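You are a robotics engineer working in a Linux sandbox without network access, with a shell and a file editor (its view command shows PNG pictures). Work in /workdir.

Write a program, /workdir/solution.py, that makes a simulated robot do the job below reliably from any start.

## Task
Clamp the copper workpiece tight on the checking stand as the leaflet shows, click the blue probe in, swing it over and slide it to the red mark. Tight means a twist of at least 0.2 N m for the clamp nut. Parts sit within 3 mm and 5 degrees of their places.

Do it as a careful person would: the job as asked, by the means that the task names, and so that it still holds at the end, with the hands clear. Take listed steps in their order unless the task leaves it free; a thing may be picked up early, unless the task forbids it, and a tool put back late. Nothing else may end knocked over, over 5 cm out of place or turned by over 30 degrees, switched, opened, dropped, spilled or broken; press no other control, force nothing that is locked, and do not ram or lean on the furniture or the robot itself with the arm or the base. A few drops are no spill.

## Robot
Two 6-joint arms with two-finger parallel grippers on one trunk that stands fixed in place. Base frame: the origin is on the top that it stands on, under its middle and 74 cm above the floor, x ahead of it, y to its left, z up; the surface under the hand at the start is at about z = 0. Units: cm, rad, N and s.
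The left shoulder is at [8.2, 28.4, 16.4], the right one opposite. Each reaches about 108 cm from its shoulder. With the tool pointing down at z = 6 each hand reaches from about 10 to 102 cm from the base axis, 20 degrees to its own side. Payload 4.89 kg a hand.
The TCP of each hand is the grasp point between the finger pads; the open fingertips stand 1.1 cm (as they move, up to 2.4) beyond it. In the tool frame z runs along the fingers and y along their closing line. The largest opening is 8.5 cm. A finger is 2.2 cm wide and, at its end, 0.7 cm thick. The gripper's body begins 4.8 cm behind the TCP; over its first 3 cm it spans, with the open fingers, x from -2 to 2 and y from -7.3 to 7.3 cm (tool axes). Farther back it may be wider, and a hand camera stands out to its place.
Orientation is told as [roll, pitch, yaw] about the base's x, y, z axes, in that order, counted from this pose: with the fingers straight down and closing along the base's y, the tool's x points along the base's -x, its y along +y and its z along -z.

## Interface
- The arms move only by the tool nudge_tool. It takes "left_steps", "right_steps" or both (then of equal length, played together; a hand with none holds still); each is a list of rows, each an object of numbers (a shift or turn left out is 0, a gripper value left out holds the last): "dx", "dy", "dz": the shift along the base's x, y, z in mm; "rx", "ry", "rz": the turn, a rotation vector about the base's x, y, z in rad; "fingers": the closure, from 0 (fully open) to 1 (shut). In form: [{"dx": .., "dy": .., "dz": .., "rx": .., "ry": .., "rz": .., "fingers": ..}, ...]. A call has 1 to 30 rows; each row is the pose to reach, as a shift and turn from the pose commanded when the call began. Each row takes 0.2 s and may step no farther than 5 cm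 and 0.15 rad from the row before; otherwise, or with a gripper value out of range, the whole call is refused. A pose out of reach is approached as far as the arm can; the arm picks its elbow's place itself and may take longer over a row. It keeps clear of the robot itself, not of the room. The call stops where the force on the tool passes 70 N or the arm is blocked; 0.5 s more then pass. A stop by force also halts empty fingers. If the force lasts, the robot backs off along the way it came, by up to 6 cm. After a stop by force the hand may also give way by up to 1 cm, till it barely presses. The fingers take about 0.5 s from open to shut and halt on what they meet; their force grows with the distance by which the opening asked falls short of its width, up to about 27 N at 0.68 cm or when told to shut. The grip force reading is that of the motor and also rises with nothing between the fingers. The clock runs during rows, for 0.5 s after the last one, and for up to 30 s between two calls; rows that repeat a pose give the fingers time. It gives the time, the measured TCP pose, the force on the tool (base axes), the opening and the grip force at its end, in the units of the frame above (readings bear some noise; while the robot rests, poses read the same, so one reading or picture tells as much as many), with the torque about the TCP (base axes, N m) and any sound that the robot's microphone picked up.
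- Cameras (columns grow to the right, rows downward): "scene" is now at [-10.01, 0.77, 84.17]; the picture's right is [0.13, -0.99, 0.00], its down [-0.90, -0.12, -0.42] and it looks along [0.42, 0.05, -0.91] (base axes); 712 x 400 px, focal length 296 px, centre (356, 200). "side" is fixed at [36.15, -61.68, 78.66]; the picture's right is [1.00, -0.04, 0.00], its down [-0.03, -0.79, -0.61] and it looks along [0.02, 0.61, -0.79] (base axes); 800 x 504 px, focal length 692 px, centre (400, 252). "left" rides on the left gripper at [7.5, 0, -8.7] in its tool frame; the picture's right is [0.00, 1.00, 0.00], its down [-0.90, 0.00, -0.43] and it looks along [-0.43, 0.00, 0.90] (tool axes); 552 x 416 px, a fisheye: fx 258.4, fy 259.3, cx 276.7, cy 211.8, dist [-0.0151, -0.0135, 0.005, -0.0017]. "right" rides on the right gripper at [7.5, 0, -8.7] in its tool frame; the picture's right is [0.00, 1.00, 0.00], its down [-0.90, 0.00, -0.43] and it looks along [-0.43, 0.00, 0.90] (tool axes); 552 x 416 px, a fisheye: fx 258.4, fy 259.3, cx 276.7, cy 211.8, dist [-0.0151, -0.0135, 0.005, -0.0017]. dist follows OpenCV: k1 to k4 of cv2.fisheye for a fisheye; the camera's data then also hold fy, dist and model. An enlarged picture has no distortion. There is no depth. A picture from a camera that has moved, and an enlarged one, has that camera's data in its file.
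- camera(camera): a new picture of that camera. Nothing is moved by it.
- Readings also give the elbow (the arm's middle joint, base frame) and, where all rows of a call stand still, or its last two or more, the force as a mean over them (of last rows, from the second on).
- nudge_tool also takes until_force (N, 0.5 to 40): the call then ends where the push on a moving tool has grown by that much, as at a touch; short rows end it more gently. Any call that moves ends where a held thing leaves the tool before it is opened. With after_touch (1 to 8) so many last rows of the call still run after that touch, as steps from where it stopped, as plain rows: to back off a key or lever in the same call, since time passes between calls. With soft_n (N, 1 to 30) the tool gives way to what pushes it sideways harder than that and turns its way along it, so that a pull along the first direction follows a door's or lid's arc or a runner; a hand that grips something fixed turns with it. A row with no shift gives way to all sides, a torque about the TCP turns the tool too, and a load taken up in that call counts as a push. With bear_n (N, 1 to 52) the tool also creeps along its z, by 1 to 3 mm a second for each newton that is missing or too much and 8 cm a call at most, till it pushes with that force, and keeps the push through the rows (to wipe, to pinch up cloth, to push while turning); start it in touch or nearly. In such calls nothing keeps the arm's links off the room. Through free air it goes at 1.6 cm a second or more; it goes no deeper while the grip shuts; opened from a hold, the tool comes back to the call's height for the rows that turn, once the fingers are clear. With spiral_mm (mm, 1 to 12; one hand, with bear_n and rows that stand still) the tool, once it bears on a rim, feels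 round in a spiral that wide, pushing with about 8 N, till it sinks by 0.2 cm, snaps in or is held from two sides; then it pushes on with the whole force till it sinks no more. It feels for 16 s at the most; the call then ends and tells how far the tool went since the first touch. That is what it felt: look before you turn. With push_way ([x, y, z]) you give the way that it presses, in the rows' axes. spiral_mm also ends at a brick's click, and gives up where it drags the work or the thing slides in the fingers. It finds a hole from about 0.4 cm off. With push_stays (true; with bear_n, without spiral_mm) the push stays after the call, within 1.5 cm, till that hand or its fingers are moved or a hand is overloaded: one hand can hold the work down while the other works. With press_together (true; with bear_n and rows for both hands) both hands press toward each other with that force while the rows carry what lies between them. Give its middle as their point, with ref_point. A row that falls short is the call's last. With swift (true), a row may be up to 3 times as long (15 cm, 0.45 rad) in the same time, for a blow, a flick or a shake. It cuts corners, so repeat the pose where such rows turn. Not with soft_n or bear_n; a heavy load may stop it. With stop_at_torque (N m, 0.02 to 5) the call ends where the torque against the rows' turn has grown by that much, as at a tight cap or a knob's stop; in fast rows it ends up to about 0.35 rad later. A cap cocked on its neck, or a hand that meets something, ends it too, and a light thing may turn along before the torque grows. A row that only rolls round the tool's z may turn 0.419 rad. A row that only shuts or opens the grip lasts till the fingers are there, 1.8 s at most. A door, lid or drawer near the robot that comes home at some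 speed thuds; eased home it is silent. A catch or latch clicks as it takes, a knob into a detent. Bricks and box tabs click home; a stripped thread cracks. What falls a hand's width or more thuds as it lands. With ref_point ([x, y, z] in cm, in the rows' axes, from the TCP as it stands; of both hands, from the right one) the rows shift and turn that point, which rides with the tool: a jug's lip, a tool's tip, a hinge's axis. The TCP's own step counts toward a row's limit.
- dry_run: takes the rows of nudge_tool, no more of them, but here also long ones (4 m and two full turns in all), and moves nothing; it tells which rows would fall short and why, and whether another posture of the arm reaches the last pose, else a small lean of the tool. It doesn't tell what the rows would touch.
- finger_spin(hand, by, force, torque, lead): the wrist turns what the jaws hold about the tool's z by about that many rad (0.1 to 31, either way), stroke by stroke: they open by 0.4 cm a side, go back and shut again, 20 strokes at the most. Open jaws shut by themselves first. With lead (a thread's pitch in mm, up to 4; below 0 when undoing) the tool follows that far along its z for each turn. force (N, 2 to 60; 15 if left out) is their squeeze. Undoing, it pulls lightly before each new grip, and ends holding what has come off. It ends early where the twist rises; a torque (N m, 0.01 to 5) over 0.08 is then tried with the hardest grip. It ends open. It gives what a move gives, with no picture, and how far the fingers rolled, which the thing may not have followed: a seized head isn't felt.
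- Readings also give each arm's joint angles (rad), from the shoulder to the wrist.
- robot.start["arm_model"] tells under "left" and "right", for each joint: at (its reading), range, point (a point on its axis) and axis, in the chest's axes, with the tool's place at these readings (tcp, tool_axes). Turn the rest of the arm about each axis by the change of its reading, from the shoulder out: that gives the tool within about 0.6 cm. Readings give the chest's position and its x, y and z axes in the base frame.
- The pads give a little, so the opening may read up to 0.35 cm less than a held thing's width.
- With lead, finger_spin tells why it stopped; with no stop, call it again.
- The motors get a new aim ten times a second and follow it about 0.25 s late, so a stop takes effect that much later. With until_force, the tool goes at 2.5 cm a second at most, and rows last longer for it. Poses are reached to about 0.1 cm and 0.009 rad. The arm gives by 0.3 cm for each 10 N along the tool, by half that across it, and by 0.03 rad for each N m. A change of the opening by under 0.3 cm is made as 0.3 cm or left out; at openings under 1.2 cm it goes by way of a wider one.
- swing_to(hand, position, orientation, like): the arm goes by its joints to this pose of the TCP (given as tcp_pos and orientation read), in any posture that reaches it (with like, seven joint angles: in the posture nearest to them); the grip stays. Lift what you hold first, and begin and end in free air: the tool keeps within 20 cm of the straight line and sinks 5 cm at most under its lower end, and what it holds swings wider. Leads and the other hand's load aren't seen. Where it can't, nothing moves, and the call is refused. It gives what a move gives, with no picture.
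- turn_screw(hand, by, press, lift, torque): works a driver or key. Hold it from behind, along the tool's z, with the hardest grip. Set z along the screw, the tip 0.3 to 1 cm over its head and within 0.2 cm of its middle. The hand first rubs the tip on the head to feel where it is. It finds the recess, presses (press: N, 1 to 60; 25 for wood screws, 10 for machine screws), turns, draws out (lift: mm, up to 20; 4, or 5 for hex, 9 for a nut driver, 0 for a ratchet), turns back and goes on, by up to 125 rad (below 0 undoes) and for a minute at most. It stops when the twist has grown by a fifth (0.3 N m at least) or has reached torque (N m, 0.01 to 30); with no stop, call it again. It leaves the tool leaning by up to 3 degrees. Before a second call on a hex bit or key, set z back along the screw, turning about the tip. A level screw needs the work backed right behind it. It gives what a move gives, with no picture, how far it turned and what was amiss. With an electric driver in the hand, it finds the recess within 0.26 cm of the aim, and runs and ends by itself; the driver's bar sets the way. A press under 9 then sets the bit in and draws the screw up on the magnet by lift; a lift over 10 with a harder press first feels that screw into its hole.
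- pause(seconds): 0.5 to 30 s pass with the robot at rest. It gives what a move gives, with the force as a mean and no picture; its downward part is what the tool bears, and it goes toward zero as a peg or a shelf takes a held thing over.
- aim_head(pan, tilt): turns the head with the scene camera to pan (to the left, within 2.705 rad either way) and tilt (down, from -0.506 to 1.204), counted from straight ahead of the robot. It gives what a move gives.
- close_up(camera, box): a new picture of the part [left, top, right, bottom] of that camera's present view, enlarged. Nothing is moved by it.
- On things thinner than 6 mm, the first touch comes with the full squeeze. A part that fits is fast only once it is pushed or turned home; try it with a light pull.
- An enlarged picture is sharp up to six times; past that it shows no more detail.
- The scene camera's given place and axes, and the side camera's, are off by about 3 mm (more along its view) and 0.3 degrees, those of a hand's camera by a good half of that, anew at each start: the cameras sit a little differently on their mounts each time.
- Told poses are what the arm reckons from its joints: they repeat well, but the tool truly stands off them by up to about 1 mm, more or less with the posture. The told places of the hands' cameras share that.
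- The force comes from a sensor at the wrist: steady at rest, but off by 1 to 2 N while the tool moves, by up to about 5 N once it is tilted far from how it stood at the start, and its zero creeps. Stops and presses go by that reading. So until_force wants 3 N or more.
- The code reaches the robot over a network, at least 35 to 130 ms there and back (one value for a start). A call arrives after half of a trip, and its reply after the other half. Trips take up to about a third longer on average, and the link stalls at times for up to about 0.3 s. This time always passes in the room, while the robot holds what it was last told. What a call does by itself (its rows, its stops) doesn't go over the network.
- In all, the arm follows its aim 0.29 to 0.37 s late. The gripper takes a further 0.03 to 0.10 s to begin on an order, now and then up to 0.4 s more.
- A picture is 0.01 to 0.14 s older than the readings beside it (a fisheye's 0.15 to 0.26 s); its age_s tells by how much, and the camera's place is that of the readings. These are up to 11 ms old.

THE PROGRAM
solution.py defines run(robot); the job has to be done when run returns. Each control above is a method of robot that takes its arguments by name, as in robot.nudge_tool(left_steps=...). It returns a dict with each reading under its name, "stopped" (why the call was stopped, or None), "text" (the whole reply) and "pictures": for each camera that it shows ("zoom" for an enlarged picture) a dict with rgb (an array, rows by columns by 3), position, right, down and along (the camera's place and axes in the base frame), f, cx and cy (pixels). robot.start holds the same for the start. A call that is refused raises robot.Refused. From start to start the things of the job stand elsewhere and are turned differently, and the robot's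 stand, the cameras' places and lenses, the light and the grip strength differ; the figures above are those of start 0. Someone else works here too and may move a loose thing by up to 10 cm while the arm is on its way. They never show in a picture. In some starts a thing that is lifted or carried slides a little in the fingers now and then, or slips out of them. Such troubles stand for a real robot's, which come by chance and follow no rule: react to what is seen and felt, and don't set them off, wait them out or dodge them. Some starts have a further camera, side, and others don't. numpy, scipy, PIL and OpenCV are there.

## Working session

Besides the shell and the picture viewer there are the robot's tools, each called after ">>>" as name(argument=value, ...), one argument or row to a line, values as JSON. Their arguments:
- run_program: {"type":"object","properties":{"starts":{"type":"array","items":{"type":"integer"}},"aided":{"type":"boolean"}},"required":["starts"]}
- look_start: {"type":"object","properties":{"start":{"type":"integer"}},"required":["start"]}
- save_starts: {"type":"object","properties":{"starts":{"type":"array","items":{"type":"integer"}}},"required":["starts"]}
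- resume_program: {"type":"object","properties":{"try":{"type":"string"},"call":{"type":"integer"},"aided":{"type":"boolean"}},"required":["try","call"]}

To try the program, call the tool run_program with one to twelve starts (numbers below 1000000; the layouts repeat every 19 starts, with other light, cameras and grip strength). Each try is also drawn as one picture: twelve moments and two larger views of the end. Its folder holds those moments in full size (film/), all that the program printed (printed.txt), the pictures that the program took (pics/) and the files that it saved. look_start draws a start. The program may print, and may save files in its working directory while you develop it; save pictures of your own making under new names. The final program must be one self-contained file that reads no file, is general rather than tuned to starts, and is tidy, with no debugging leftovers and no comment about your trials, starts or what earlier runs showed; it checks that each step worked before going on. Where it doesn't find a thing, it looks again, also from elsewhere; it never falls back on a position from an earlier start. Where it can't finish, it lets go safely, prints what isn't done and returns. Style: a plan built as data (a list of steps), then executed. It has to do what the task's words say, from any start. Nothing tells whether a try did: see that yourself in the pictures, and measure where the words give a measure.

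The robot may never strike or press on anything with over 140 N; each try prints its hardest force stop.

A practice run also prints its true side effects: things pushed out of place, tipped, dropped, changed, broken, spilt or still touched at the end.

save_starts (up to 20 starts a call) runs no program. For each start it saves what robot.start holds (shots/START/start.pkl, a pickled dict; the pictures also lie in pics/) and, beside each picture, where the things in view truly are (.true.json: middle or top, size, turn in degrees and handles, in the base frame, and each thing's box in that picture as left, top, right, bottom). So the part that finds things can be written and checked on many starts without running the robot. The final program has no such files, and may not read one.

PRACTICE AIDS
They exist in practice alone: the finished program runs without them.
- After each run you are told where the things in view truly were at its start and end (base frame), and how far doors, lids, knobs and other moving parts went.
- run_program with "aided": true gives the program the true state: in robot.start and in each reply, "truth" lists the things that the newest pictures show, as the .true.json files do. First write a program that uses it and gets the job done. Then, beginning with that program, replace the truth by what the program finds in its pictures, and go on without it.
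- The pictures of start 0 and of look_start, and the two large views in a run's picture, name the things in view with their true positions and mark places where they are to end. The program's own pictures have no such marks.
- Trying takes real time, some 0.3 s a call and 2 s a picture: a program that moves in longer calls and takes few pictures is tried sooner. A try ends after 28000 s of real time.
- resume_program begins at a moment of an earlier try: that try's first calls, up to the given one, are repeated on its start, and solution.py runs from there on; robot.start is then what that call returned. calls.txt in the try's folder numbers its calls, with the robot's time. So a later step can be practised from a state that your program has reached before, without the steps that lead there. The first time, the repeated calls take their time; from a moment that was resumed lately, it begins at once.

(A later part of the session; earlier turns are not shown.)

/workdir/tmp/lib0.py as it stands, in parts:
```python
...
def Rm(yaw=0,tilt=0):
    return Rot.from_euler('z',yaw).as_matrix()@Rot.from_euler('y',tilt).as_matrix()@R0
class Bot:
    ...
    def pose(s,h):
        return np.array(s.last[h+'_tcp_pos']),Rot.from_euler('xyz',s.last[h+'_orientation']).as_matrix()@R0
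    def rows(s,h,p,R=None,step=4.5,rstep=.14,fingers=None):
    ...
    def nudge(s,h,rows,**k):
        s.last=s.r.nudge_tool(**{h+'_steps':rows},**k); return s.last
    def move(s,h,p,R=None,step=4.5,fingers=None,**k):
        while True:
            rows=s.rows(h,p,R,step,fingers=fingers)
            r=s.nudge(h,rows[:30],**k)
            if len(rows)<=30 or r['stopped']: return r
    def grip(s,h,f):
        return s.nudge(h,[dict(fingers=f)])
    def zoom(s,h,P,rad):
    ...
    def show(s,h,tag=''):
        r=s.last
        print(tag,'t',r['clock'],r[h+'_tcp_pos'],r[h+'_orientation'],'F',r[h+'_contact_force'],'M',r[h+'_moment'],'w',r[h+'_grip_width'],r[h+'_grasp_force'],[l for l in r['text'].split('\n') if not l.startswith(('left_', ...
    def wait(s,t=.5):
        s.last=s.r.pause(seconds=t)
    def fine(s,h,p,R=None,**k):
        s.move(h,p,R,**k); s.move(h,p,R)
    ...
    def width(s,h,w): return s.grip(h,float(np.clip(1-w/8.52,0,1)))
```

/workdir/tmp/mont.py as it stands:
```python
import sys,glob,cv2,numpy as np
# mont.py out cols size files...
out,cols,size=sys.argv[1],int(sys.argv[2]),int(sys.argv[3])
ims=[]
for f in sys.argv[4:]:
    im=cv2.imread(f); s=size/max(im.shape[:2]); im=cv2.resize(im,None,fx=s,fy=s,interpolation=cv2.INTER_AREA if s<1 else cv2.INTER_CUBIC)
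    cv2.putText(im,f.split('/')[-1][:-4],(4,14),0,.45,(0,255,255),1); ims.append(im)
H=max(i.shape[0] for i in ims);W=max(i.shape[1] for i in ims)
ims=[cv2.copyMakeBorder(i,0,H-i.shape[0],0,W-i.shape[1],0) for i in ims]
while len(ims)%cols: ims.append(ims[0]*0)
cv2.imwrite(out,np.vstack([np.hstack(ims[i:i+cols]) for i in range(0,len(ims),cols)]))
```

```bash
cd /workdir; f=$(find . -name reach.pkl); echo $f; python3 - <<E
import pickle,re,collections
r=pickle.load(open("$f".split()[0],'rb'))
for h in('left','right'):
    print(h,'   '+' '.join('%5d'%y for y in range(-32,40,6)))
    for x in range(8,44,4):
        row=[]
        for y in range(-32,40,6):
            t=r[h,x,y]
            if 'every' in t: row.append('    .')
            else:
                m=re.search(r'row (\d)',t); k='B' if "robot's body" in t else 'O' if 'other arm' in t else 'J' if 'joint' in t else 'S' if 'itself' in t else '?'
                row.append('   '+m.group(1)+k)
        print('%7d'%x,' '.join(row))
print(collections.Counter(re.search(r'row \d: ([^;]*)',t).group(1) for t in r.values() if 'every' not in t))
for k in [('left',12,10),('left',12,16),('left',8,16),('right',12,-2),('right',20,-26),('left',20,-26),('left',12,-2),('left',8,-2),('right',12,-20)]: print(k,r[k])
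E
```

```text
./runs/008_start0/reach.pkl
left      -32   -26   -20   -14    -8    -2     4    10    16    22    28    34
      8    2O    2O    2O    2O     .    3B     .     .     .    4B    2B    2B
     12    2O    2O    2O    2O     .     .     .     .     .    4B    2B    2B
     16    2O    2O    2O    3O     .     .     .     .     .    4B    3B    2B
     20    2O    2O    2O     .     .     .     .     .     .    4B    3B    2B
     24    3O    3O    3O     .     .     .     .     .     .     .    4B    3B
     28    3O    3O     .     .     .     .     .     .     .     .     .    4B
     32     .     .     .     .     .     .     .     .     .     .     .     .
     36     .     .     .     .     .     .     .     .     .     .     .     .
     40     .     .     .     .     .     .     .     .     .     .     .     .
right      -32   -26   -20   -14    -8    -2     4    10    16    22    28    34
      8    2B    2B    4B     .     .    3B     .     .    2O    2O    2O    2O
     12    2B    3B    4B     .     .     .     .     .    2O    2O    2O    2O
     16    2B    3B    4B     .     .     .     .     .    2O    2O    2O    2O
     20    3B    3B     .     .     .     .     .     .     .    2O    2O    2O
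     24    3B    4B     .     .     .     .     .     .     .    3O    2O    3O
     28    4B     .     .     .     .     .     .     .     .     .    3O    3O
     32     .     .     .     .     .     .     .     .     .     .     .     .
     36     .     .     .     .     .     .     .     .     .     .     .     .
     40     .     .     .     .     .     .     .     .     .     .     .     .
Counter({'the arm would meet the other arm': 40, "the arm would meet the robot's body": 31})
('left', 12, 10) every row is in reach
('left', 12, 16) every row is in reach
('left', 8, 16) every row is in reach
('right', 12, -2) every row is in reach
('right', 20, -26) right hand would fall short: row 3, 4 (row 3: the arm would meet the robot's body; short by 2.2 cm and 0.0 rad; no clear posture reaches the last pose from here; it does with the tool turned by [-0.262, 0.0, 0.0] rad about the base axes)
('left', 20, -26) left hand would fall short: row 2, 3, 4 (row 2: the arm would meet the other arm; short by 4.0 cm and 0.0 rad; no clear posture reaches the last pose from here)
('left', 12, -2) every row is in reach
('left', 8, -2) left hand would fall short: row 3, 4 (row 3: the arm would meet the robot's body; short by 3.8 cm and 0.0 rad; no clear posture reaches the last pose from here; it does with the tool turned by [0.0, 0.262, 0.0] rad about the base axes)
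('right', 12, -20) right hand would fall short: row 4 (row 4: the arm would meet the robot's body; short by 2.7 cm and 0.0 rad; no clear posture reaches the last pose from here; it does with the tool turned by [-0.262, 0.0, 0.0] rad about the base axes)
```

```bash
cd /workdir
cat > tmp/e6.py <<'E'
import pickle
def run(robot):
    b=Bot(robot)
    b.move('right',[45,-50,32]); b.move('left',[45,50,32])
    def dry(h,pts):
        p0,Ra=b.pose(h); rows=[]
        for p,R in pts:
            d=np.array(p)-p0; w=Rot.from_matrix(R@Ra.T).as_rotvec()
            rows.append(dict(zip(('dx','dy','dz','rx','ry','rz'),map(float,[*(d*10),*w]))))
        return robot.dry_run(**{h+'_steps':rows})['text']
    def code(t):
        import re
        if 'every' in t: return '  .'
        return ' '+re.search(r'row (\d)',t).group(1)+('B' if "robot's body" in t else 'O' if 'other arm' in t else 'J' if 'joint' in t else '?')
    yaws=np.radians([-170,-135,-90,-45,0,45,90,135,170])
    for h,P in [('left',(24.5,27.4,2.5)),('left',(24.4,32.9,2.5)),('left',(21.4,24.6,2.5)),('left',(9.1,17.5,2.5)),('left',(10,-1.2,2.5)),('right',(10,-1.2,2.5)),('left',(12.3,8.2,2.5)),('right',(13.8,-17.8,4)),('right',(22,-28,12)),('right',(27,-28,12)),('right',(17,-18,12)),('right',(17,-28,12)),('left',(22,-28,12)),('left',(27,-28,12)),('right',(33,-5,4)),('left',(33,-5,4)),('right',(23,0,4)),('left',(23,-15,4))]:
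        print(h,P,''.join(code(dry(h,[([35,P[1]/2,25],Rm(y)),([P[0],P[1],P[2]+10],Rm(y)),(P,Rm(y))])) for y in yaws))
E
cat tmp/lib0.py tmp/e6.py > solution.py
```

```text
(no output)
```

>>> run_program(
  starts=[0],
)

```text
start 0: the program ran to its end; ended at 12 s after 164 calls; force stops 0; side effects: none; picture: runs/009_start0/film.png
truly, at the start (base frame, cm): locating pin middle [25.7, 2.0, 1.5], turned 126.0 degrees; locating pin middle [15.8, -13.4, 1.5], turned -63.0 degrees; copper test workpiece middle [22.8, -8.9, 0.8], turned -103.0 degrees; clamp washer middle [44.5, 10.5, 2.1], turned -90.0 degrees; clamp nut middle [24.5, 27.4, 0.8], turned -8.0 degrees; gauging probe middle [27.0, -23.0, 6.6], turned -90.0 degrees; probe leaflet middle [57.9, -9.2, 13.3], turned -90.0 degrees; notebook middle [60.0, 35.0, 0.7], turned -84.0 degrees; swing arm middle [42.3, -15.3, 8.0], turned to 80.0 degrees (shut 0.0, open 80.0); probe slide middle [40.9, -16.8, 7.9], slid to 0.0 (shut 0.0, open 4.2)
truly, at the end (base frame, cm): locating pin middle [25.7, 2.0, 1.5], turned 126.0 degrees; locating pin middle [15.8, -13.4, 1.5], turned -63.0 degrees; copper test workpiece middle [22.8, -8.9, 0.8], turned -103.0 degrees; clamp washer middle [44.5, 10.5, 2.1], turned -90.0 degrees; clamp nut middle [24.5, 27.4, 0.8], turned -8.0 degrees; gauging probe middle [27.0, -23.0, 6.6], turned -90.0 degrees; clogged element middle [41.0, -57.0, 2.8], turned -90.0 degrees; scrap tray middle [36.0, -45.8, 1.5], turned -90.0 degrees; new element middle [31.0, -57.0, 2.8], turned -90.0 degrees; filter leaflet middle [61.9, -72.0, 13.3], turned -90.0 degrees; notebook middle [60.0, 35.0, 0.7], turned -84.0 degrees; probe slide middle [40.9, -16.8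, 7.9], slid to 0.0 (shut 0.0, open 4.2); swing arm middle [42.3, -15.3, 8.0], turned to 80.0 degrees (shut 0.0, open 80.0); filter cover middle [38.0, -85.0, 3.9], turned -90.0 degrees
truly, parts that move: swing arm turns from 0 (shut) to 80 (open) degrees: 80 at the start, 80 to 80 on the way, 80 at the end; probe slide slides from 0 (shut) to 42 (open) mm: 0 at the start, 0 to 0 on the way, 0 at the end
left (24.5, 27.4, 2.5)  3B 3B 3B 3B 3B 3B 3B 3B 1J
left (24.4, 32.9, 2.5)  2J 3B 2B 3B 2B 3B 2B 2B 1J
left (21.4, 24.6, 2.5)  3B 3B 3B 3B 3B 3B 3B 3B 1J
left (9.1, 17.5, 2.5)  3B 3B 3B 3B 3B 3B 3B 2J 1J
left (10, -1.2, 2.5)   .  . 3B  . 3B  . 3B 2J 1J
right (10, -1.2, 2.5)  1J 2J 3B  . 3B  . 3B  .  .
left (12.3, 8.2, 2.5)   .  .  .  .  .  .  . 2J 1J
right (13.8, -17.8, 4)  1J  .  .  .  .  .  .  .  .
right (22, -28, 12)  1J  .  .  .  .  .  .  .  .
right (27, -28, 12)  1J  .  .  .  .  .  .  .  .
right (17, -18, 12)  1J  .  .  .  .  .  .  .  .
right (17, -28, 12)  1J 3B 2B 3B 3B 3B 2B 3B 3B
left (22, -28, 12)  3O 2O 2O 2O 2O 2O 2O 1J 1J
left (27, -28, 12)   .  . 3O 3O 3O  . 3O 1J 1J
right (33, -5, 4)  1J  .  .  .  .  .  .  .  .
left (33, -5, 4)   .  .  .  .  .  .  . 1J 1J
right (23, 0, 4)  1J 2J  .  .  .  .  .  .  .
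left (23, -15, 4)   .  .  .  .  . 3O  . 1J 1J
```

```bash
cd /workdir
cat > tmp/e5.py <<'E'
def run(robot):
    b=Bot(robot); h='left'
    b.wait()
    S=(33.0,-3.9)
    b.move('right',[33,-4,25]); b.move('right',[35,-45,30])
    N=np.array([24.5,27.42,0.9]); R=Rm(np.pi/4,.33); p=N-R[:,2]*2.0
    b.move(h,[35,27,25],R,fingers=.5);b.move(h,p+[0,0,8],R); b.fine(h,p,R); b.grip(h,1); b.show(h,'gripnut'); b.zoom(h,N,3)
    b.move(h,p+[0,0,8]); q=p+[-3,-17,0]; b.move(h,q+[0,0,8]); b.move(h,q+[0,0,.7]); b.move(h,q-[0,0,.5],step=.15,until_force=4); b.show(h,'set')
    b.width(h,4.2); b.move(h,q+[0,0,8])
    N=(21.5,10.42)
    b.move(h,[*N,10],Rm(0)); b.fine(h,[*N,2.8],Rm(0)); b.wait(); b.zoom(h,[*N,1],3); b.grip(h,1); b.show(h,'gripnut'); b.zoom(h,[*N,1],3)
    b.move(h,[*N,10]); b.move(h,[*S,10]); b.fine(h,[*S,8],Rm(0)); b.wait(); b.zoom(h,[*S,5.5],3)
    b.move(h,[*S,5],step=.15,until_force=4); b.show(h,'touch'); b.wait(); b.zoom(h,[*S,4.5],3)
    b.nudge(h,[{}]*6,bear_n=5); b.show(h,'bear')
    for i in range(4):
        b.last=robot.finger_spin(hand=h,by=12,force=15,torque=.3,lead=1.25); b.show(h,'spin'); b.zoom(h,[*S,4.5],3)
E
cat tmp/lib0.py tmp/e5.py > solution.py
```

```text
(no output)
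```

>>> resume_program(
  try="006_start0",
  call=93,
)

```text
start 0: the program ran to its end; ended at 301 s after 40 calls; force stops 0; side effects: none; picture: runs/010_start0/film.png
truly, at the start (base frame, cm): locating pin middle [25.7, 2.0, 1.5], turned 126.0 degrees; locating pin middle [15.8, -13.4, 1.5], turned -63.0 degrees; copper test workpiece middle [22.8, -8.9, 0.8], turned -103.0 degrees; clamp washer middle [44.5, 10.5, 2.1], turned -90.0 degrees; clamp nut middle [24.5, 27.4, 0.8], turned -8.0 degrees; gauging probe middle [27.0, -23.0, 6.6], turned -90.0 degrees; probe leaflet middle [57.9, -9.2, 13.3], turned -90.0 degrees; notebook middle [60.0, 35.0, 0.7], turned -84.0 degrees; swing arm middle [42.3, -15.3, 8.0], turned to 80.0 degrees (shut 0.0, open 80.0); probe slide middle [40.9, -16.8, 7.9], slid to 0.0 (shut 0.0, open 4.2)
truly, at the end (base frame, cm): locating pin middle [33.0, -0.7, 2.1], turned 125.0 degrees; locating pin middle [33.0, -10.3, 2.1], turned -62.0 degrees; copper test workpiece middle [33.0, -5.5, 2.8], turned -90.0 degrees; clamp washer middle [33.0, -3.8, 3.4], turned -90.0 degrees; clamp nut middle [33.0, -3.9, 4.3], turned -149.0 degrees; gauging probe middle [27.0, -23.0, 6.6], turned -90.0 degrees; swing arm middle [42.3, -15.3, 8.0], turned to 80.0 degrees (shut 0.0, open 80.0); probe slide middle [40.9, -16.8, 7.9], slid to 0.0 (shut 0.0, open 4.2); probe leaflet middle [57.9, -9.2, 13.3], turned -90.0 degrees; scrap tray middle [36.0, -45.8, 1.5], turned -90.0 degrees; new element middle [31.0, -57.0, 2.8], turned -90.0 degrees; clogged element middle [41.0, -57.0, 2.8], turned -90.0 degrees; filter leaflet middle [61.9, -72.0, 13.3], turned -90.0 degrees
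truly, parts that move: swing arm turns from 0 (shut) to 80 (open) degrees: 80 at the start, 80 to 80 on the way, 80 at the end; probe slide slides from 0 (shut) to 42 (open) mm: 0 at the start, 0 to 0 on the way, 0 at the end
gripnut t 109.0 [24.98, 27.89, 2.82] [-0.002, 0.331, 0.784] F [0.3, 1.5, -1.4] M [-0.28, 0.14, 0.04] w 2.6 27.0 []
set t 114.6 [22.03, 10.91, 2.8] [-0.002, 0.331, 0.784] F [0.4, 0.9, 0.5] M [-0.1, 0.1, 0.02] w 2.6 26.6 ["stopped in row 7 (left hand): the force on the tool changed by as much as was asked; the commanded pose now lies on the row's line, as far along as the tool got"]
gripnut t 122.7 [21.56, 10.37, 2.83] [0.0, 0.0, -0.002] F [0.2, 0.3, -1.4] M [-0.05, 0.07, 0.01] w 2.6 27.3 []
touch t 130.4 [33.01, -3.92, 7.12] [0.0, -0.002, 0.007] F [0.3, 0.5, 0.3] M [-0.08, -0.02, 0.02] w 2.6 26.6 ["stopped in row 8 (left hand): the force on the tool changed by as much as was asked; the commanded pose now lies on the row's line, as far along as the tool got"]
bear t 133.3 [33.01, -3.92, 7.11] [0.0, 0.0, 0.005] F [-1.3, 1.5, 4.8] M [-0.01, -0.03, -0.03] w 2.6 27.0 []
spin t 173.8 [32.97, -3.93, 6.92] [0.01, -0.003, -2.573] F [-0.4, 1.3, -0.6] M [-0.19, -0.04, -0.01] w 3.88 0.2 ['fingers rolled: 12.008', 'strokes: 5']
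spin t 222.5 [32.97, -3.89, 6.62] [0.016, -0.005, -2.014] F [0.1, 0.2, 0.2] M [-0.05, 0.03, 0.0] w 3.88 0.1 ['fingers rolled: 12.008', 'strokes: 5']
spin t 272.5 [32.99, -3.89, 6.42] [0.011, -0.014, -1.431] F [0.8, 0.0, -0.7] M [-0.02, 0.13, -0.01] w 3.88 0.1 ['fingers rolled: 12.008', 'strokes: 5']
spin t 301.1 [32.99, -3.92, 6.4] [0.008, -0.016, -1.061] F [0.3, 1.7, -0.4] M [-0.25, 0.05, 0.0] w 3.88 0.1 ['fingers rolled: 2.409', 'strokes: 4', 'stopped: it turns too hard, or the strokes slip, at about 0.24 N m']
```

```bash
cd /workdir; tail -3 runs/010_start0/calls.txt; python3 tmp/mont.py tmp/m.png 4 400 $(ls runs/010_start0/pics/*zoom.png | tail -n 9 | sed -n '1,6p;8,9p')
cat > tmp/e7.py <<'E'
def run(robot):
    b=Bot(robot); h='left'
    b.wait(); b.show(h)
    S=(33.0,-3.9)
    b.move(h,[*S,6.4],Rm(1.0)); b.fine(h,[*S,6.3],Rm(1.0)); b.wait(); b.show(h,'free')
    b.grip(h,1); b.wait(); b.show(h,'grip')
    for i in range(10):
        b.nudge(h,[dict(rz=-.02),dict(rz=-.04),dict(rz=-.04),dict(rz=-.04),dict(rz=-.04)]); b.show(h,'tw')
    b.nudge(h,[dict(rz=-.03*i) for i in range(1,15)],stop_at_torque=.1); b.show(h,'tw2')
    b.width(h,3.8);b.wait(); b.show(h,'free')
    b.last=robot.finger_spin(hand=h,by=6,force=30,torque=.5,lead=1.25); b.show(h,'spin')
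    b.last=robot.finger_spin(hand=h,by=6,force=60,torque=.22,lead=1.25); b.show(h,'spin')
E
cat tmp/lib0.py tmp/e7.py > solution.py
```

```text
131 272.5 s close_up
132 301.1 s finger_spin
133 301.1 s close_up
```

View /workdir/tmp/m.png

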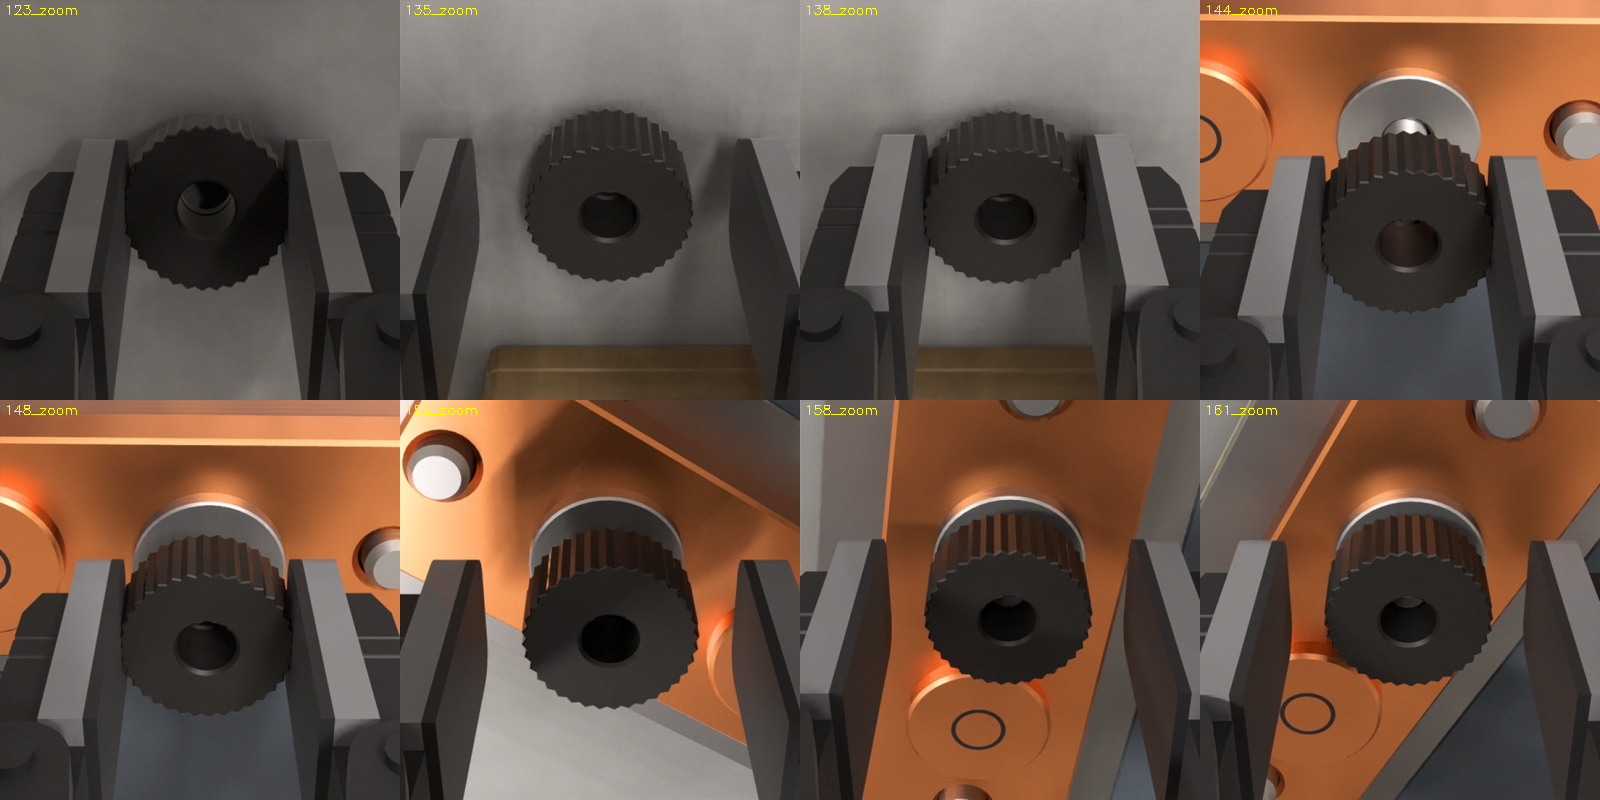

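>>> resume_program(
  try="010_start0",
  call=133,
)

```text
start 0: the program ran to its end; ended at 415 s after 22 calls; force stops 0; side effects: none; picture: runs/011_start0/film.png
truly, at the start (base frame, cm): locating pin middle [25.7, 2.0, 1.5], turned 126.0 degrees; locating pin middle [15.8, -13.4, 1.5], turned -63.0 degrees; copper test workpiece middle [22.8, -8.9, 0.8], turned -103.0 degrees; clamp washer middle [44.5, 10.5, 2.1], turned -90.0 degrees; clamp nut middle [24.5, 27.4, 0.8], turned -8.0 degrees; gauging probe middle [27.0, -23.0, 6.6], turned -90.0 degrees; probe leaflet middle [57.9, -9.2, 13.3], turned -90.0 degrees; notebook middle [60.0, 35.0, 0.7], turned -84.0 degrees; swing arm middle [42.3, -15.3, 8.0], turned to 80.0 degrees (shut 0.0, open 80.0); probe slide middle [40.9, -16.8, 7.9], slid to 0.0 (shut 0.0, open 4.2)
truly, at the end (base frame, cm): locating pin middle [33.0, -0.7, 2.1], turned 125.0 degrees; locating pin middle [33.0, -10.3, 2.1], turned -62.0 degrees; copper test workpiece middle [33.0, -5.5, 2.8], turned -90.0 degrees; clamp washer middle [33.0, -3.8, 3.4], turned -91.0 degrees; clamp nut middle [33.0, -3.9, 4.3], turned -153.0 degrees; gauging probe middle [27.0, -23.0, 6.6], turned -90.0 degrees; swing arm middle [42.3, -15.3, 8.0], turned to 80.0 degrees (shut 0.0, open 80.0); probe slide middle [40.9, -16.8, 7.9], slid to 0.0 (shut 0.0, open 4.2); probe leaflet middle [57.9, -9.2, 13.3], turned -90.0 degrees; scrap tray middle [36.0, -45.8, 1.5], turned -90.0 degrees; new element middle [31.0, -57.0, 2.8], turned -90.0 degrees; clogged element middle [41.0, -57.0, 2.8], turned -90.0 degrees; filter leaflet middle [61.9, -72.0, 13.3], turned -90.0 degrees
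truly, parts that move: swing arm turns from 0 (shut) to 80 (open) degrees: 80 at the start, 80 to 80 on the way, 80 at the end; probe slide slides from 0 (shut) to 42 (open) mm: 0 at the start, 0 to 0 on the way, 0 at the end
 t 302.2 [32.98, -3.9, 6.41] [0.009, -0.016, -1.061] F [0.3, 1.1, -0.2] M [-0.18, 0.06, 0.0] w 3.88 0.1 []
free t 308.6 [32.98, -3.93, 6.29] [-0.002, 0.002, 1.002] F [-0.3, 0.5, 0.0] M [-0.08, -0.03, 0.0] w 3.88 0.0 []
grip t 310.9 [32.99, -3.94, 6.3] [-0.002, 0.002, 1.004] F [0.5, 0.7, 1.4] M [-0.08, 0.09, 0.01] w 2.6 26.9 []
tw t 312.5 [32.99, -3.93, 6.3] [-0.002, 0.002, 0.967] F [-0.2, 1.3, 1.1] M [0.0, 0.07, 0.13] w 2.6 26.7 []
tw t 314.1 [32.98, -3.95, 6.3] [-0.002, 0.003, 0.928] F [-1.6, 1.0, 2.4] M [-0.01, 0.08, 0.14] w 2.6 27.2 []
tw t 315.8 [32.98, -3.96, 6.3] [0.0, 0.005, 0.887] F [-2.3, 0.8, 0.2] M [-0.18, 0.14, 0.11] w 2.6 26.9 []
tw t 317.4 [32.99, -3.94, 6.29] [0.0, 0.006, 0.846] F [0.5, 1.5, 0.6] M [-0.04, 0.17, 0.07] w 2.6 27.4 []
tw t 319.0 [32.98, -3.94, 6.29] [0.0, 0.005, 0.808] F [1.3, -0.2, -0.4] M [-0.01, 0.21, 0.1] w 2.56 26.9 []
tw t 320.7 [32.99, -3.94, 6.29] [0.0, 0.005, 0.765] F [1.0, 0.6, -1.0] M [-0.07, 0.17, 0.11] w 2.56 26.8 []
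tw t 322.3 [32.99, -3.94, 6.29] [0.0, 0.005, 0.728] F [-0.1, 1.2, 0.4] M [-0.05, 0.16, 0.13] w 2.6 26.7 []
tw t 323.9 [32.99, -3.93, 6.29] [0.0, 0.006, 0.688] F [0.8, 0.4, -0.8] M [-0.11, 0.1, 0.12] w 2.6 27.1 []
tw t 325.6 [32.99, -3.93, 6.29] [0.0, 0.005, 0.647] F [1.3, 0.2, -1.0] M [-0.16, 0.05, 0.11] w 2.6 26.8 []
tw t 327.2 [32.99, -3.93, 6.29] [0.0, 0.005, 0.609] F [1.1, 0.9, -0.6] M [-0.21, 0.09, 0.11] w 2.6 26.8 []
tw2 t 330.1 [32.99, -3.92, 6.3] [0.0, 0.009, 0.367] F [0.1, 0.5, -0.4] M [-0.08, 0.06, -0.1] w 2.6 26.7 ['stopped in row 9 (left hand): the torque grew by the amount asked; the commanded pose is now the measured one']
free t 332.2 [32.99, -3.92, 6.29] [0.0, 0.009, 0.367] F [0.1, 0.6, -0.3] M [-0.11, 0.04, 0.01] w 3.8 0.2 []
spin t 353.1 [33.07, -3.87, 6.3] [-0.004, -0.007, -2.487] F [0.0, 1.0, -0.1] M [-0.15, 0.03, 0.0] w 3.88 0.1 ['fingers rolled: 6.004', 'strokes: 3']
spin t 415.1 [33.07, -3.96, 6.22] [0.0, 0.007, -0.539] F [0.4, 0.4, -0.6] M [-0.07, 0.08, 0.01] w 3.88 0.0 ['fingers rolled: 4.835', 'strokes: 7', 'stopped: the twist at the wrist rose to the torque asked for']
```

```bash
cd /workdir
cat > tmp/e7.py <<'E'
def run(robot):
    b=Bot(robot); h='left'
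    b.wait(); b.show(h)
    S=(33.0,-3.9)
    def nut():
        r=b.r.close_up(camera=h,box=[226,220,326,320])
        return [(t['centre'],t['yaw']) for t in r['truth'] if 'nut' in t['name']]
    for z,sp,th in [(6.3,.03,.2),(6.3,.08,.2),(6.3,.08,.3),(6.3,.15,.3),(6.3,.15,.4),(6.3,.4,.3),(6.3,.4,.4),(6.3,.4,.6),(5.9,.08,.3),(5.9,.15,.4),(6.8,.08,.3),(6.8,.15,.4)]:
        b.width(h,3.8)
        b.fine(h,[*S,z],Rm(1.0)); b.grip(h,1); b.wait(); n=nut()
        r=b.nudge(h,[dict(rz=-sp*i) for i in range(1,min(30,int(1.7/sp))+1)],stop_at_torque=th)
        print(z,sp,th,n,r[h+'_orientation'],r[h+'_moment'],r[h+'_grip_width'],(r['stopped'] or '')[:50])
    print(nut())
E
cat tmp/lib0.py tmp/e7.py > solution.py
```

```text
(no output)
```

>>> resume_program(
  try="010_start0",
  call=133,
  aided=true,
)

```text
start 0: the program ran to its end; ended at 442 s after 86 calls; force stops 0; side effects: clamp nut is still touched; picture: runs/012_start0/film.png
truly, at the start (base frame, cm): locating pin middle [25.7, 2.0, 1.5], turned 126.0 degrees; locating pin middle [15.8, -13.4, 1.5], turned -63.0 degrees; copper test workpiece middle [22.8, -8.9, 0.8], turned -103.0 degrees; clamp washer middle [44.5, 10.5, 2.1], turned -90.0 degrees; clamp nut middle [24.5, 27.4, 0.8], turned -8.0 degrees; gauging probe middle [27.0, -23.0, 6.6], turned -90.0 degrees; probe leaflet middle [57.9, -9.2, 13.3], turned -90.0 degrees; notebook middle [60.0, 35.0, 0.7], turned -84.0 degrees; swing arm middle [42.3, -15.3, 8.0], turned to 80.0 degrees (shut 0.0, open 80.0); probe slide middle [40.9, -16.8, 7.9], slid to 0.0 (shut 0.0, open 4.2)
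truly, at the end (base frame, cm): locating pin middle [33.0, -0.7, 2.1], turned 125.0 degrees; locating pin middle [33.0, -10.3, 2.1], turned -62.0 degrees; copper test workpiece middle [33.0, -5.5, 2.8], turned -90.0 degrees; clamp washer middle [33.0, -3.8, 3.4], turned -92.0 degrees; clamp nut middle [33.0, -3.9, 4.3], turned -166.0 degrees; gauging probe middle [27.0, -23.0, 6.6], turned -90.0 degrees; swing arm middle [42.3, -15.3, 8.0], turned to 80.0 degrees (shut 0.0, open 80.0); probe slide middle [40.9, -16.8, 7.9], slid to 0.0 (shut 0.0, open 4.2); probe leaflet middle [57.9, -9.2, 13.3], turned -90.0 degrees; scrap tray middle [36.0, -45.8, 1.5], turned -90.0 degrees; new element middle [31.0, -57.0, 2.8], turned -90.0 degrees; clogged element middle [41.0, -57.0, 2.8], turned -90.0 degrees; filter leaflet middle [61.9, -72.0, 13.3], turned -90.0 degrees
truly, parts that move: swing arm turns from 0 (shut) to 80 (open) degrees: 80 at the start, 80 to 80 on the way, 80 at the end; probe slide slides from 0 (shut) to 42 (open) mm: 0 at the start, 0 to 0 on the way, 0 at the end
 t 302.2 [32.98, -3.91, 6.41] [0.009, -0.016, -1.061] F [0.3, 1.4, -0.1] M [-0.23, 0.04, 0.0] w 3.88 0.2 []
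6.3 0.03 0.2 [([33.0, -3.9, 4.3], -149.0)] [0.004, -0.003, 0.981] [-0.18, 0.07, -0.03] 2.6 stopped in row 3 (left hand): the torque grew by t
6.3 0.08 0.2 [([33.0, -3.9, 4.3], -149.0)] [-0.009, 0.002, -0.669] [-0.15, 0.07, 0.16] 2.6 
6.3 0.08 0.3 [([33.0, -3.9, 4.3], -150.0)] [-0.002, -0.004, -0.675] [-0.09, 0.04, 0.16] 2.6 
6.3 0.15 0.3 [([33.0, -3.9, 4.3], -151.0)] [0.0, 0.0, -0.647] [-0.24, 0.05, 0.16] 2.6 
6.3 0.15 0.4 [([33.0, -3.9, 4.3], -152.0)] [-0.002, -0.002, -0.642] [-0.2, 0.0, 0.21] 2.6 
6.3 0.4 0.3 [([33.0, -3.9, 4.3], -153.0)] [-0.003, 0.0, -0.597] [-0.1, 0.09, 0.18] 2.6 
6.3 0.4 0.4 [([33.0, -3.9, 4.3], -153.0)] [-0.007, 0.004, -0.595] [-0.1, 0.08, 0.15] 2.6 
6.3 0.4 0.6 [([33.0, -3.9, 4.3], -153.0)] [-0.005, -0.005, -0.6] [-0.09, -0.01, 0.16] 2.6 
5.9 0.08 0.3 [([33.0, -3.9, 4.3], -153.0)] [0.0, 0.005, -0.674] [-0.17, 0.11, 0.13] 2.56 
5.9 0.15 0.4 [([33.0, -3.9, 4.3], -164.0)] [-0.005, 0.0, -0.648] [-0.06, -0.06, 0.14] 2.56 
6.8 0.08 0.3 [([33.0, -3.9, 4.3], -166.0)] [-0.002, 0.0, -0.676] [-0.06, 0.09, 0.2] 2.6 
6.8 0.15 0.4 [([33.0, -3.9, 4.3], -166.0)] [-0.004, -0.002, -0.646] [-0.11, 0.04, 0.16] 2.6 
[([33.0, -3.9, 4.3], -166.0)]
```

```bash
cd /workdir; cat > tmp/e7.py <<'E'
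def run(robot):
    b=Bot(robot); h='left'
    b.wait(); b.show(h)
    S=(33.0,-3.9)
    def nut():
        r=b.r.close_up(camera=h,box=[226,220,326,320])
        return [(t['centre'][2],t['yaw']) for t in r['truth'] if 'nut' in t['name']]
    b.fine(h,[*S,6.08],Rm(1.3)); b.wait(1); b.show(h);  b.grip(h,1); b.wait(); print(nut())
    for i in range(36):
        r=b.nudge(h,[dict(rz=-.05),dict(rz=-.1)]); m=r[h+'_moment'][2]
        b.wait(.5); r=b.last
        print(i,nut(),round(np.degrees(r[h+'_orientation'][2]),1),m,r[h+'_moment'],r[h+'_contact_force'],r[h+'_grip_width'])
E
cat tmp/lib0.py tmp/e7.py > solution.py
```

```text
(no output)
```

>>> resume_program(
  try="010_start0",
  call=131,
  aided=true,
)

```text
start 0: the program ran to its end; ended at 361 s after 115 calls; force stops 0; side effects: clamp nut is still touched; picture: runs/013_start0/film.png
truly, at the start (base frame, cm): locating pin middle [25.7, 2.0, 1.5], turned 126.0 degrees; locating pin middle [15.8, -13.4, 1.5], turned -63.0 degrees; copper test workpiece middle [22.8, -8.9, 0.8], turned -103.0 degrees; clamp washer middle [44.5, 10.5, 2.1], turned -90.0 degrees; clamp nut middle [24.5, 27.4, 0.8], turned -8.0 degrees; gauging probe middle [27.0, -23.0, 6.6], turned -90.0 degrees; probe leaflet middle [57.9, -9.2, 13.3], turned -90.0 degrees; notebook middle [60.0, 35.0, 0.7], turned -84.0 degrees; swing arm middle [42.3, -15.3, 8.0], turned to 80.0 degrees (shut 0.0, open 80.0); probe slide middle [40.9, -16.8, 7.9], slid to 0.0 (shut 0.0, open 4.2)
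truly, at the end (base frame, cm): locating pin middle [33.0, -0.7, 2.1], turned 125.0 degrees; locating pin middle [33.0, -10.3, 2.1], turned -62.0 degrees; copper test workpiece middle [33.0, -5.5, 2.8], turned -90.0 degrees; clamp washer middle [33.0, -3.8, 3.4], turned -91.0 degrees; clamp nut middle [33.0, -3.9, 4.3], turned -154.0 degrees; gauging probe middle [27.0, -23.0, 6.6], turned -90.0 degrees; swing arm middle [42.3, -15.3, 8.0], turned to 80.0 degrees (shut 0.0, open 80.0); probe slide middle [40.9, -16.8, 7.9], slid to 0.0 (shut 0.0, open 4.2); probe leaflet middle [57.9, -9.2, 13.3], turned -90.0 degrees; scrap tray middle [36.0, -45.8, 1.5], turned -90.0 degrees; new element middle [31.0, -57.0, 2.8], turned -90.0 degrees; clogged element middle [41.0, -57.0, 2.8], turned -90.0 degrees; filter leaflet middle [61.9, -72.0, 13.3], turned -90.0 degrees
truly, parts that move: swing arm turns from 0 (shut) to 80 (open) degrees: 80 at the start, 80 to 80 on the way, 80 at the end; probe slide slides from 0 (shut) to 42 (open) mm: 0 at the start, 0 to 0 on the way, 0 at the end
 2.56
1 [(4.3, -148.0)] 63.4 0.16 [-0.09, 0.0, 0.14] [-0.4, 0.0, -0.7] 2.56
2 [(4.3, -148.0)] 57.5 0.18 [-0.07, 0.07, 0.12] [0.8, 0.7, -0.3] 2.6
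3 [(4.3, -148.0)] 51.8 0.16 [-0.11, 0.04, 0.1] [0.8, 0.1, -0.3] 2.6
4 [(4.3, -149.0)] 46.2 0.08 [-0.02, -0.04, 0.06] [0.1, 0.1, -0.4] 2.56
5 [(4.3, -149.0)] 40.5 0.18 [-0.03, 0.02, 0.11] [0.8, -0.5, -0.3] 2.6
6 [(4.3, -149.0)] 34.5 0.16 [-0.05, -0.09, 0.08] [0.9, -0.5, -0.2] 2.6
7 [(4.3, -149.0)] 28.9 0.15 [-0.05, 0.02, 0.09] [3.6, 1.4, -0.5] 2.6
8 [(4.3, -150.0)] 23.1 0.21 [-0.11, 0.13, 0.11] [0.0, 0.9, -0.1] 2.56
9 [(4.3, -150.0)] 17.5 0.2 [-0.07, -0.05, 0.09] [0.5, 0.3, -0.4] 2.6
10 [(4.3, -150.0)] 11.7 0.19 [-0.1, 0.08, 0.09] [-3.0, 0.9, -1.1] 2.6
11 [(4.3, -150.0)] 6.0 0.16 [-0.08, -0.06, 0.13] [1.0, 1.0, -0.4] 2.6
12 [(4.3, -150.0)] 0.1 0.15 [-0.23, 0.06, 0.1] [0.0, 1.1, -0.5] 2.56
13 [(4.3, -151.0)] -5.5 0.19 [-0.04, 0.08, 0.12] [0.8, 0.2, -0.7] 2.6
14 [(4.3, -151.0)] -11.3 0.18 [-0.13, 0.18, 0.11] [0.9, 1.4, -0.6] 2.6
15 [(4.3, -151.0)] -17.0 0.14 [0.03, -0.02, 0.03] [1.5, -0.9, 0.2] 2.6
16 [(4.3, -151.0)] -22.6 0.16 [-0.08, 0.01, 0.07] [1.5, 3.5, -0.5] 2.56
17 [(4.3, -151.0)] -28.4 0.15 [-0.1, -0.05, 0.04] [0.7, -0.8, -1.0] 2.56
18 [(4.3, -151.0)] -34.3 0.18 [-0.17, 0.3, 0.1] [-1.0, 2.4, -0.7] 2.6
19 [(4.3, -152.0)] -40.1 0.14 [-0.27, 0.18, 0.09] [0.4, 0.8, -0.3] 2.6
20 [(4.3, -152.0)] -45.8 0.08 [-0.13, -0.13, -0.01] [0.7, -0.4, 0.0] 2.56
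21 [(4.3, -152.0)] -51.3 0.15 [0.04, -0.05, -0.01] [0.5, 0.6, -0.2] 2.6
22 [(4.3, -152.0)] -57.0 0.19 [0.11, -0.01, 0.11] [1.2, -0.9, -0.1] 2.6
23 [(4.3, -152.0)] -62.9 0.17 [-0.01, -0.08, 0.05] [-0.5, -0.2, -0.7] 2.6
24 [(4.3, -152.0)] -68.5 0.22 [-0.04, -0.16, 0.08] [0.0, 0.6, -0.4] 2.6
25 [(4.3, -152.0)] -74.4 0.19 [-0.12, 0.02, 0.12] [-1.0, 0.5, -0.2] 2.56
26 [(4.3, -152.0)] -80.1 0.22 [-0.08, 0.06, 0.1] [-0.8, 0.7, -0.1] 2.56
27 [(4.3, -153.0)] -85.6 0.16 [-0.07, -0.02, 0.05] [-0.3, 1.3, 0.1] 2.6
28 [(4.3, -153.0)] -91.5 0.15 [-0.1, -0.12, 0.03] [-0.5, 1.1, -0.8] 2.56
29 [(4.3, -153.0)] -97.1 0.2 [-0.13, 0.17, 0.14] [0.7, 0.4, -1.1] 2.6
30 [(4.3, -153.0)] -102.8 0.18 [0.0, 0.02, 0.12] [-0.6, 0.8, -1.2] 2.6
31 [(4.3, -153.0)] -108.8 0.12 [-0.13, -0.04, 0.08] [-1.4, 0.7, -0.7] 2.6
32 [(4.3, -153.0)] -114.2 0.16 [-0.1, -0.02, 0.13] [0.7, 3.6, -0.2] 2.56
33 [(4.3, -153.0)] -120.1 0.16 [-0.17, 0.02, 0.11] [0.7, -0.7, -1.1] 2.6
34 [(4.3, -153.0)] -125.8 0.2 [-0.05, -0.1, 0.14] [-0.6, 1.3, -0.2] 2.6
35 [(4.3, -154.0)] -131.7 0.18 [-0.18, 0.02, 0.15] [-0.5, 0.4, -0.6] 2.6
```

```bash
cd /workdir; cat > tmp/e7.py <<'E'
def run(robot):
    b=Bot(robot); h='left'
    b.wait()
    S=(33.0,-3.9)
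    def nut():
        r=b.r.close_up(camera=h,box=[226,220,326,320])
        return [(t['centre'][2],t['yaw']) for t in r['truth'] if 'nut' in t['name']]
    print(nut())
    b.last=robot.finger_spin(hand=h,by=7.5,force=15,torque=.3,lead=1.25); b.show(h,'spin'); print(nut())
    b.fine(h,[*S,6.3],Rm(1.3)); b.wait(1); b.show(h);  b.grip(h,1); b.wait(); print(nut())
    for i in range(36):
        r=b.nudge(h,[dict(rz=-.05),dict(rz=-.1)]); m=r[h+'_moment'][2]
        print(i,nut(),round(np.degrees(r[h+'_orientation'][2]),1),m,r[h+'_contact_force'],r[h+'_grip_width'])
E
cat tmp/lib0.py tmp/e7.py > solution.py
```

```text
(no output)
```

>>> resume_program(
  try="010_start0",
  call=129,
  aided=true,
)

```text
start 0: the program ran to its end; ended at 299 s after 82 calls; force stops 0; side effects: clamp washer is still touched; clamp nut is still touched; picture: runs/014_start0/film.png
truly, at the start (base frame, cm): locating pin middle [25.7, 2.0, 1.5], turned 126.0 degrees; locating pin middle [15.8, -13.4, 1.5], turned -63.0 degrees; copper test workpiece middle [22.8, -8.9, 0.8], turned -103.0 degrees; clamp washer middle [44.5, 10.5, 2.1], turned -90.0 degrees; clamp nut middle [24.5, 27.4, 0.8], turned -8.0 degrees; gauging probe middle [27.0, -23.0, 6.6], turned -90.0 degrees; probe leaflet middle [57.9, -9.2, 13.3], turned -90.0 degrees; notebook middle [60.0, 35.0, 0.7], turned -84.0 degrees; swing arm middle [42.3, -15.3, 8.0], turned to 80.0 degrees (shut 0.0, open 80.0); probe slide middle [40.9, -16.8, 7.9], slid to 0.0 (shut 0.0, open 4.2)
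truly, at the end (base frame, cm): locating pin middle [33.0, -0.7, 2.1], turned 125.0 degrees; locating pin middle [33.0, -10.3, 2.1], turned -62.0 degrees; copper test workpiece middle [33.0, -5.5, 2.8], turned -90.0 degrees; clamp washer middle [33.1, -3.8, 3.4], turned -90.0 degrees; clamp nut middle [33.0, -3.9, 4.4], turned -12.0 degrees; gauging probe middle [27.0, -23.0, 6.6], turned -90.0 degrees; swing arm middle [42.3, -15.3, 8.0], turned to 80.0 degrees (shut 0.0, open 80.0); probe slide middle [40.9, -16.8, 7.9], slid to 0.0 (shut 0.0, open 4.2); probe leaflet middle [57.9, -9.2, 13.3], turned -90.0 degrees; scrap tray middle [36.0, -45.8, 1.5], turned -90.0 degrees; new element middle [31.0, -57.0, 2.8], turned -90.0 degrees; clogged element middle [41.0, -57.0, 2.8], turned -90.0 degrees; filter leaflet middle [61.9, -72.0, 13.3], turned -90.0 degrees
truly, parts that move: swing arm turns from 0 (shut) to 80 (open) degrees: 80 at the start, 80 to 80 on the way, 80 at the end; probe slide slides from 0 (shut) to 42 (open) mm: 0 at the start, 0 to 0 on the way, 0 at the end
[(4.5, 58.0)]
spin t 251.8 [32.98, -3.88, 6.47] [0.017, 0.007, 3.054] F [-0.4, 1.3, -0.3] M [-0.22, -0.05, 0.01] w 3.88 0.1 ['fingers rolled: 7.505', 'strokes: 3']
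[(4.4, -11.0)]
 t 255.8 [32.9, -4.11, 6.46] [0.002, 0.012, 2.433] F [0.2, 0.1, -0.4] M [-0.03, 0.05, 0.01] w 3.88 0.1 []
[(4.4, -11.0)]
0 [(4.4, -11.0)] 139.1 0.02 [9.9, 8.2, -0.1] 2.56
1 [(4.4, -11.0)] 138.8 0.0 [15.0, 15.6, -0.2] 2.56
2 [(4.4, -11.0)] 138.4 -0.03 [20.6, 19.1, -0.4] 2.6
3 [(4.4, -11.0)] 138.2 -0.04 [25.7, 26.5, -0.3] 2.6
4 [(4.4, -11.0)] 137.6 -0.04 [29.1, 31.2, 0.5] 2.6
5 [(4.4, -11.0)] 137.3 -0.01 [34.0, 38.8, 1.1] 2.56
6 [(4.4, -9.0)] 136.8 -0.02 [3.1, 4.4, 1.3] 2.64
7 [(4.4, -9.0)] 136.9 -0.02 [5.6, 8.8, 1.0] 2.64
8 [(4.4, -9.0)] 136.6 0.03 [11.2, 12.7, 1.1] 2.68
9 [(4.4, -9.0)] 136.2 0.02 [16.0, 16.7, 0.9] 2.68
10 [(4.4, -9.0)] 135.9 0.02 [22.3, 24.9, 1.5] 2.68
11 [(4.4, -9.0)] 135.3 0.04 [27.0, 28.0, 1.2] 2.72
12 [(4.4, -9.0)] 135.2 0.04 [33.1, 34.9, -0.2] 2.68
13 [(4.4, -9.0)] 134.8 0.04 [37.3, 38.9, -0.4] 2.64
14 [(4.4, -9.0)] 134.4 0.02 [2.7, 3.7, 1.5] 2.72
15 [(4.4, -10.0)] 134.2 0.0 [8.3, 8.5, 0.6] 2.72
16 [(4.4, -10.0)] 134.0 0.05 [14.6, 13.3, 0.0] 2.72
17 [(4.4, -10.0)] 133.6 0.06 [19.7, 21.0, 1.0] 2.76
18 [(4.4, -10.0)] 133.2 0.05 [25.0, 25.8, 0.6] 2.72
19 [(4.4, -11.0)] 132.7 0.05 [29.4, 27.9, 0.6] 2.72
20 [(4.4, -11.0)] 132.3 0.06 [38.2, 35.3, -0.2] 2.72
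21 [(4.4, -12.0)] 131.9 0.0 [3.2, 3.5, 0.3] 2.76
22 [(4.4, -12.0)] 131.9 0.01 [3.1, 3.3, 0.9] 2.76
23 [(4.4, -12.0)] 131.9 0.04 [3.2, 3.3, 0.9] 2.76
24 [(4.4, -12.0)] 131.9 0.02 [2.8, 3.6, 0.6] 2.76
25 [(4.4, -12.0)] 132.0 0.05 [3.0, 3.7, 0.5] 2.76
26 [(4.4, -12.0)] 132.0 0.04 [3.1, 3.6, 0.6] 2.76
27 [(4.4, -12.0)] 132.0 0.04 [3.3, 3.5, 0.6] 2.76
28 [(4.4, -12.0)] 132.0 0.04 [3.0, 3.7, 0.6] 2.76
29 [(4.4, -12.0)] 132.0 0.05 [3.0, 3.4, 0.6] 2.76
30 [(4.4, -12.0)] 132.0 0.04 [2.8, 3.7, 0.6] 2.76
31 [(4.4, -12.0)] 132.0 0.05 [3.2, 3.6, 0.8] 2.76
32 [(4.4, -12.0)] 132.0 0.04 [3.1, 3.7, 0.7] 2.76
33 [(4.4, -12.0)] 132.0 0.05 [2.9, 3.7, 0.9] 2.76
34 [(4.4, -12.0)] 132.0 0.03 [2.7, 3.8, 1.0] 2.76
35 [(4.4, -12.0)] 132.0 0.04 [2.8, 3.5, 0.7] 2.76
```

```bash
cd /workdir; head -8 runs/014_start0/printed.txt | cut -c1-220
```

```text
[(4.5, 58.0)]
spin t 251.8 [32.98, -3.88, 6.47] [0.017, 0.007, 3.054] F [-0.4, 1.3, -0.3] M [-0.22, -0.05, 0.01] w 3.88 0.1 ['fingers rolled: 7.505', 'strokes: 3']
[(4.4, -11.0)]
 t 255.8 [32.9, -4.11, 6.46] [0.002, 0.012, 2.433] F [0.2, 0.1, -0.4] M [-0.03, 0.05, 0.01] w 3.88 0.1 []
[(4.4, -11.0)]
0 [(4.4, -11.0)] 139.1 0.02 [9.9, 8.2, -0.1] 2.56
1 [(4.4, -11.0)] 138.8 0.0 [15.0, 15.6, -0.2] 2.56
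2 [(4.4, -11.0)] 138.4 -0.03 [20.6, 19.1, -0.4] 2.6
```

```bash
cd /workdir
sed -i 's/b.fine(h,\[\*S,6.3\],Rm(1.3)); b.wait(1)/b.move(h,[*S,6.4],Rm(-1.2)); b.fine(h,[*S,6.3],Rm(1.3)); b.wait(1)/; s/,r\[h+._contact_force.\],r\[h+._grip_width.\])/,end=" | ")/' tmp/e7.py; cat tmp/lib0.py tmp/e7.py > solution.py
```

```text
(no output)
```

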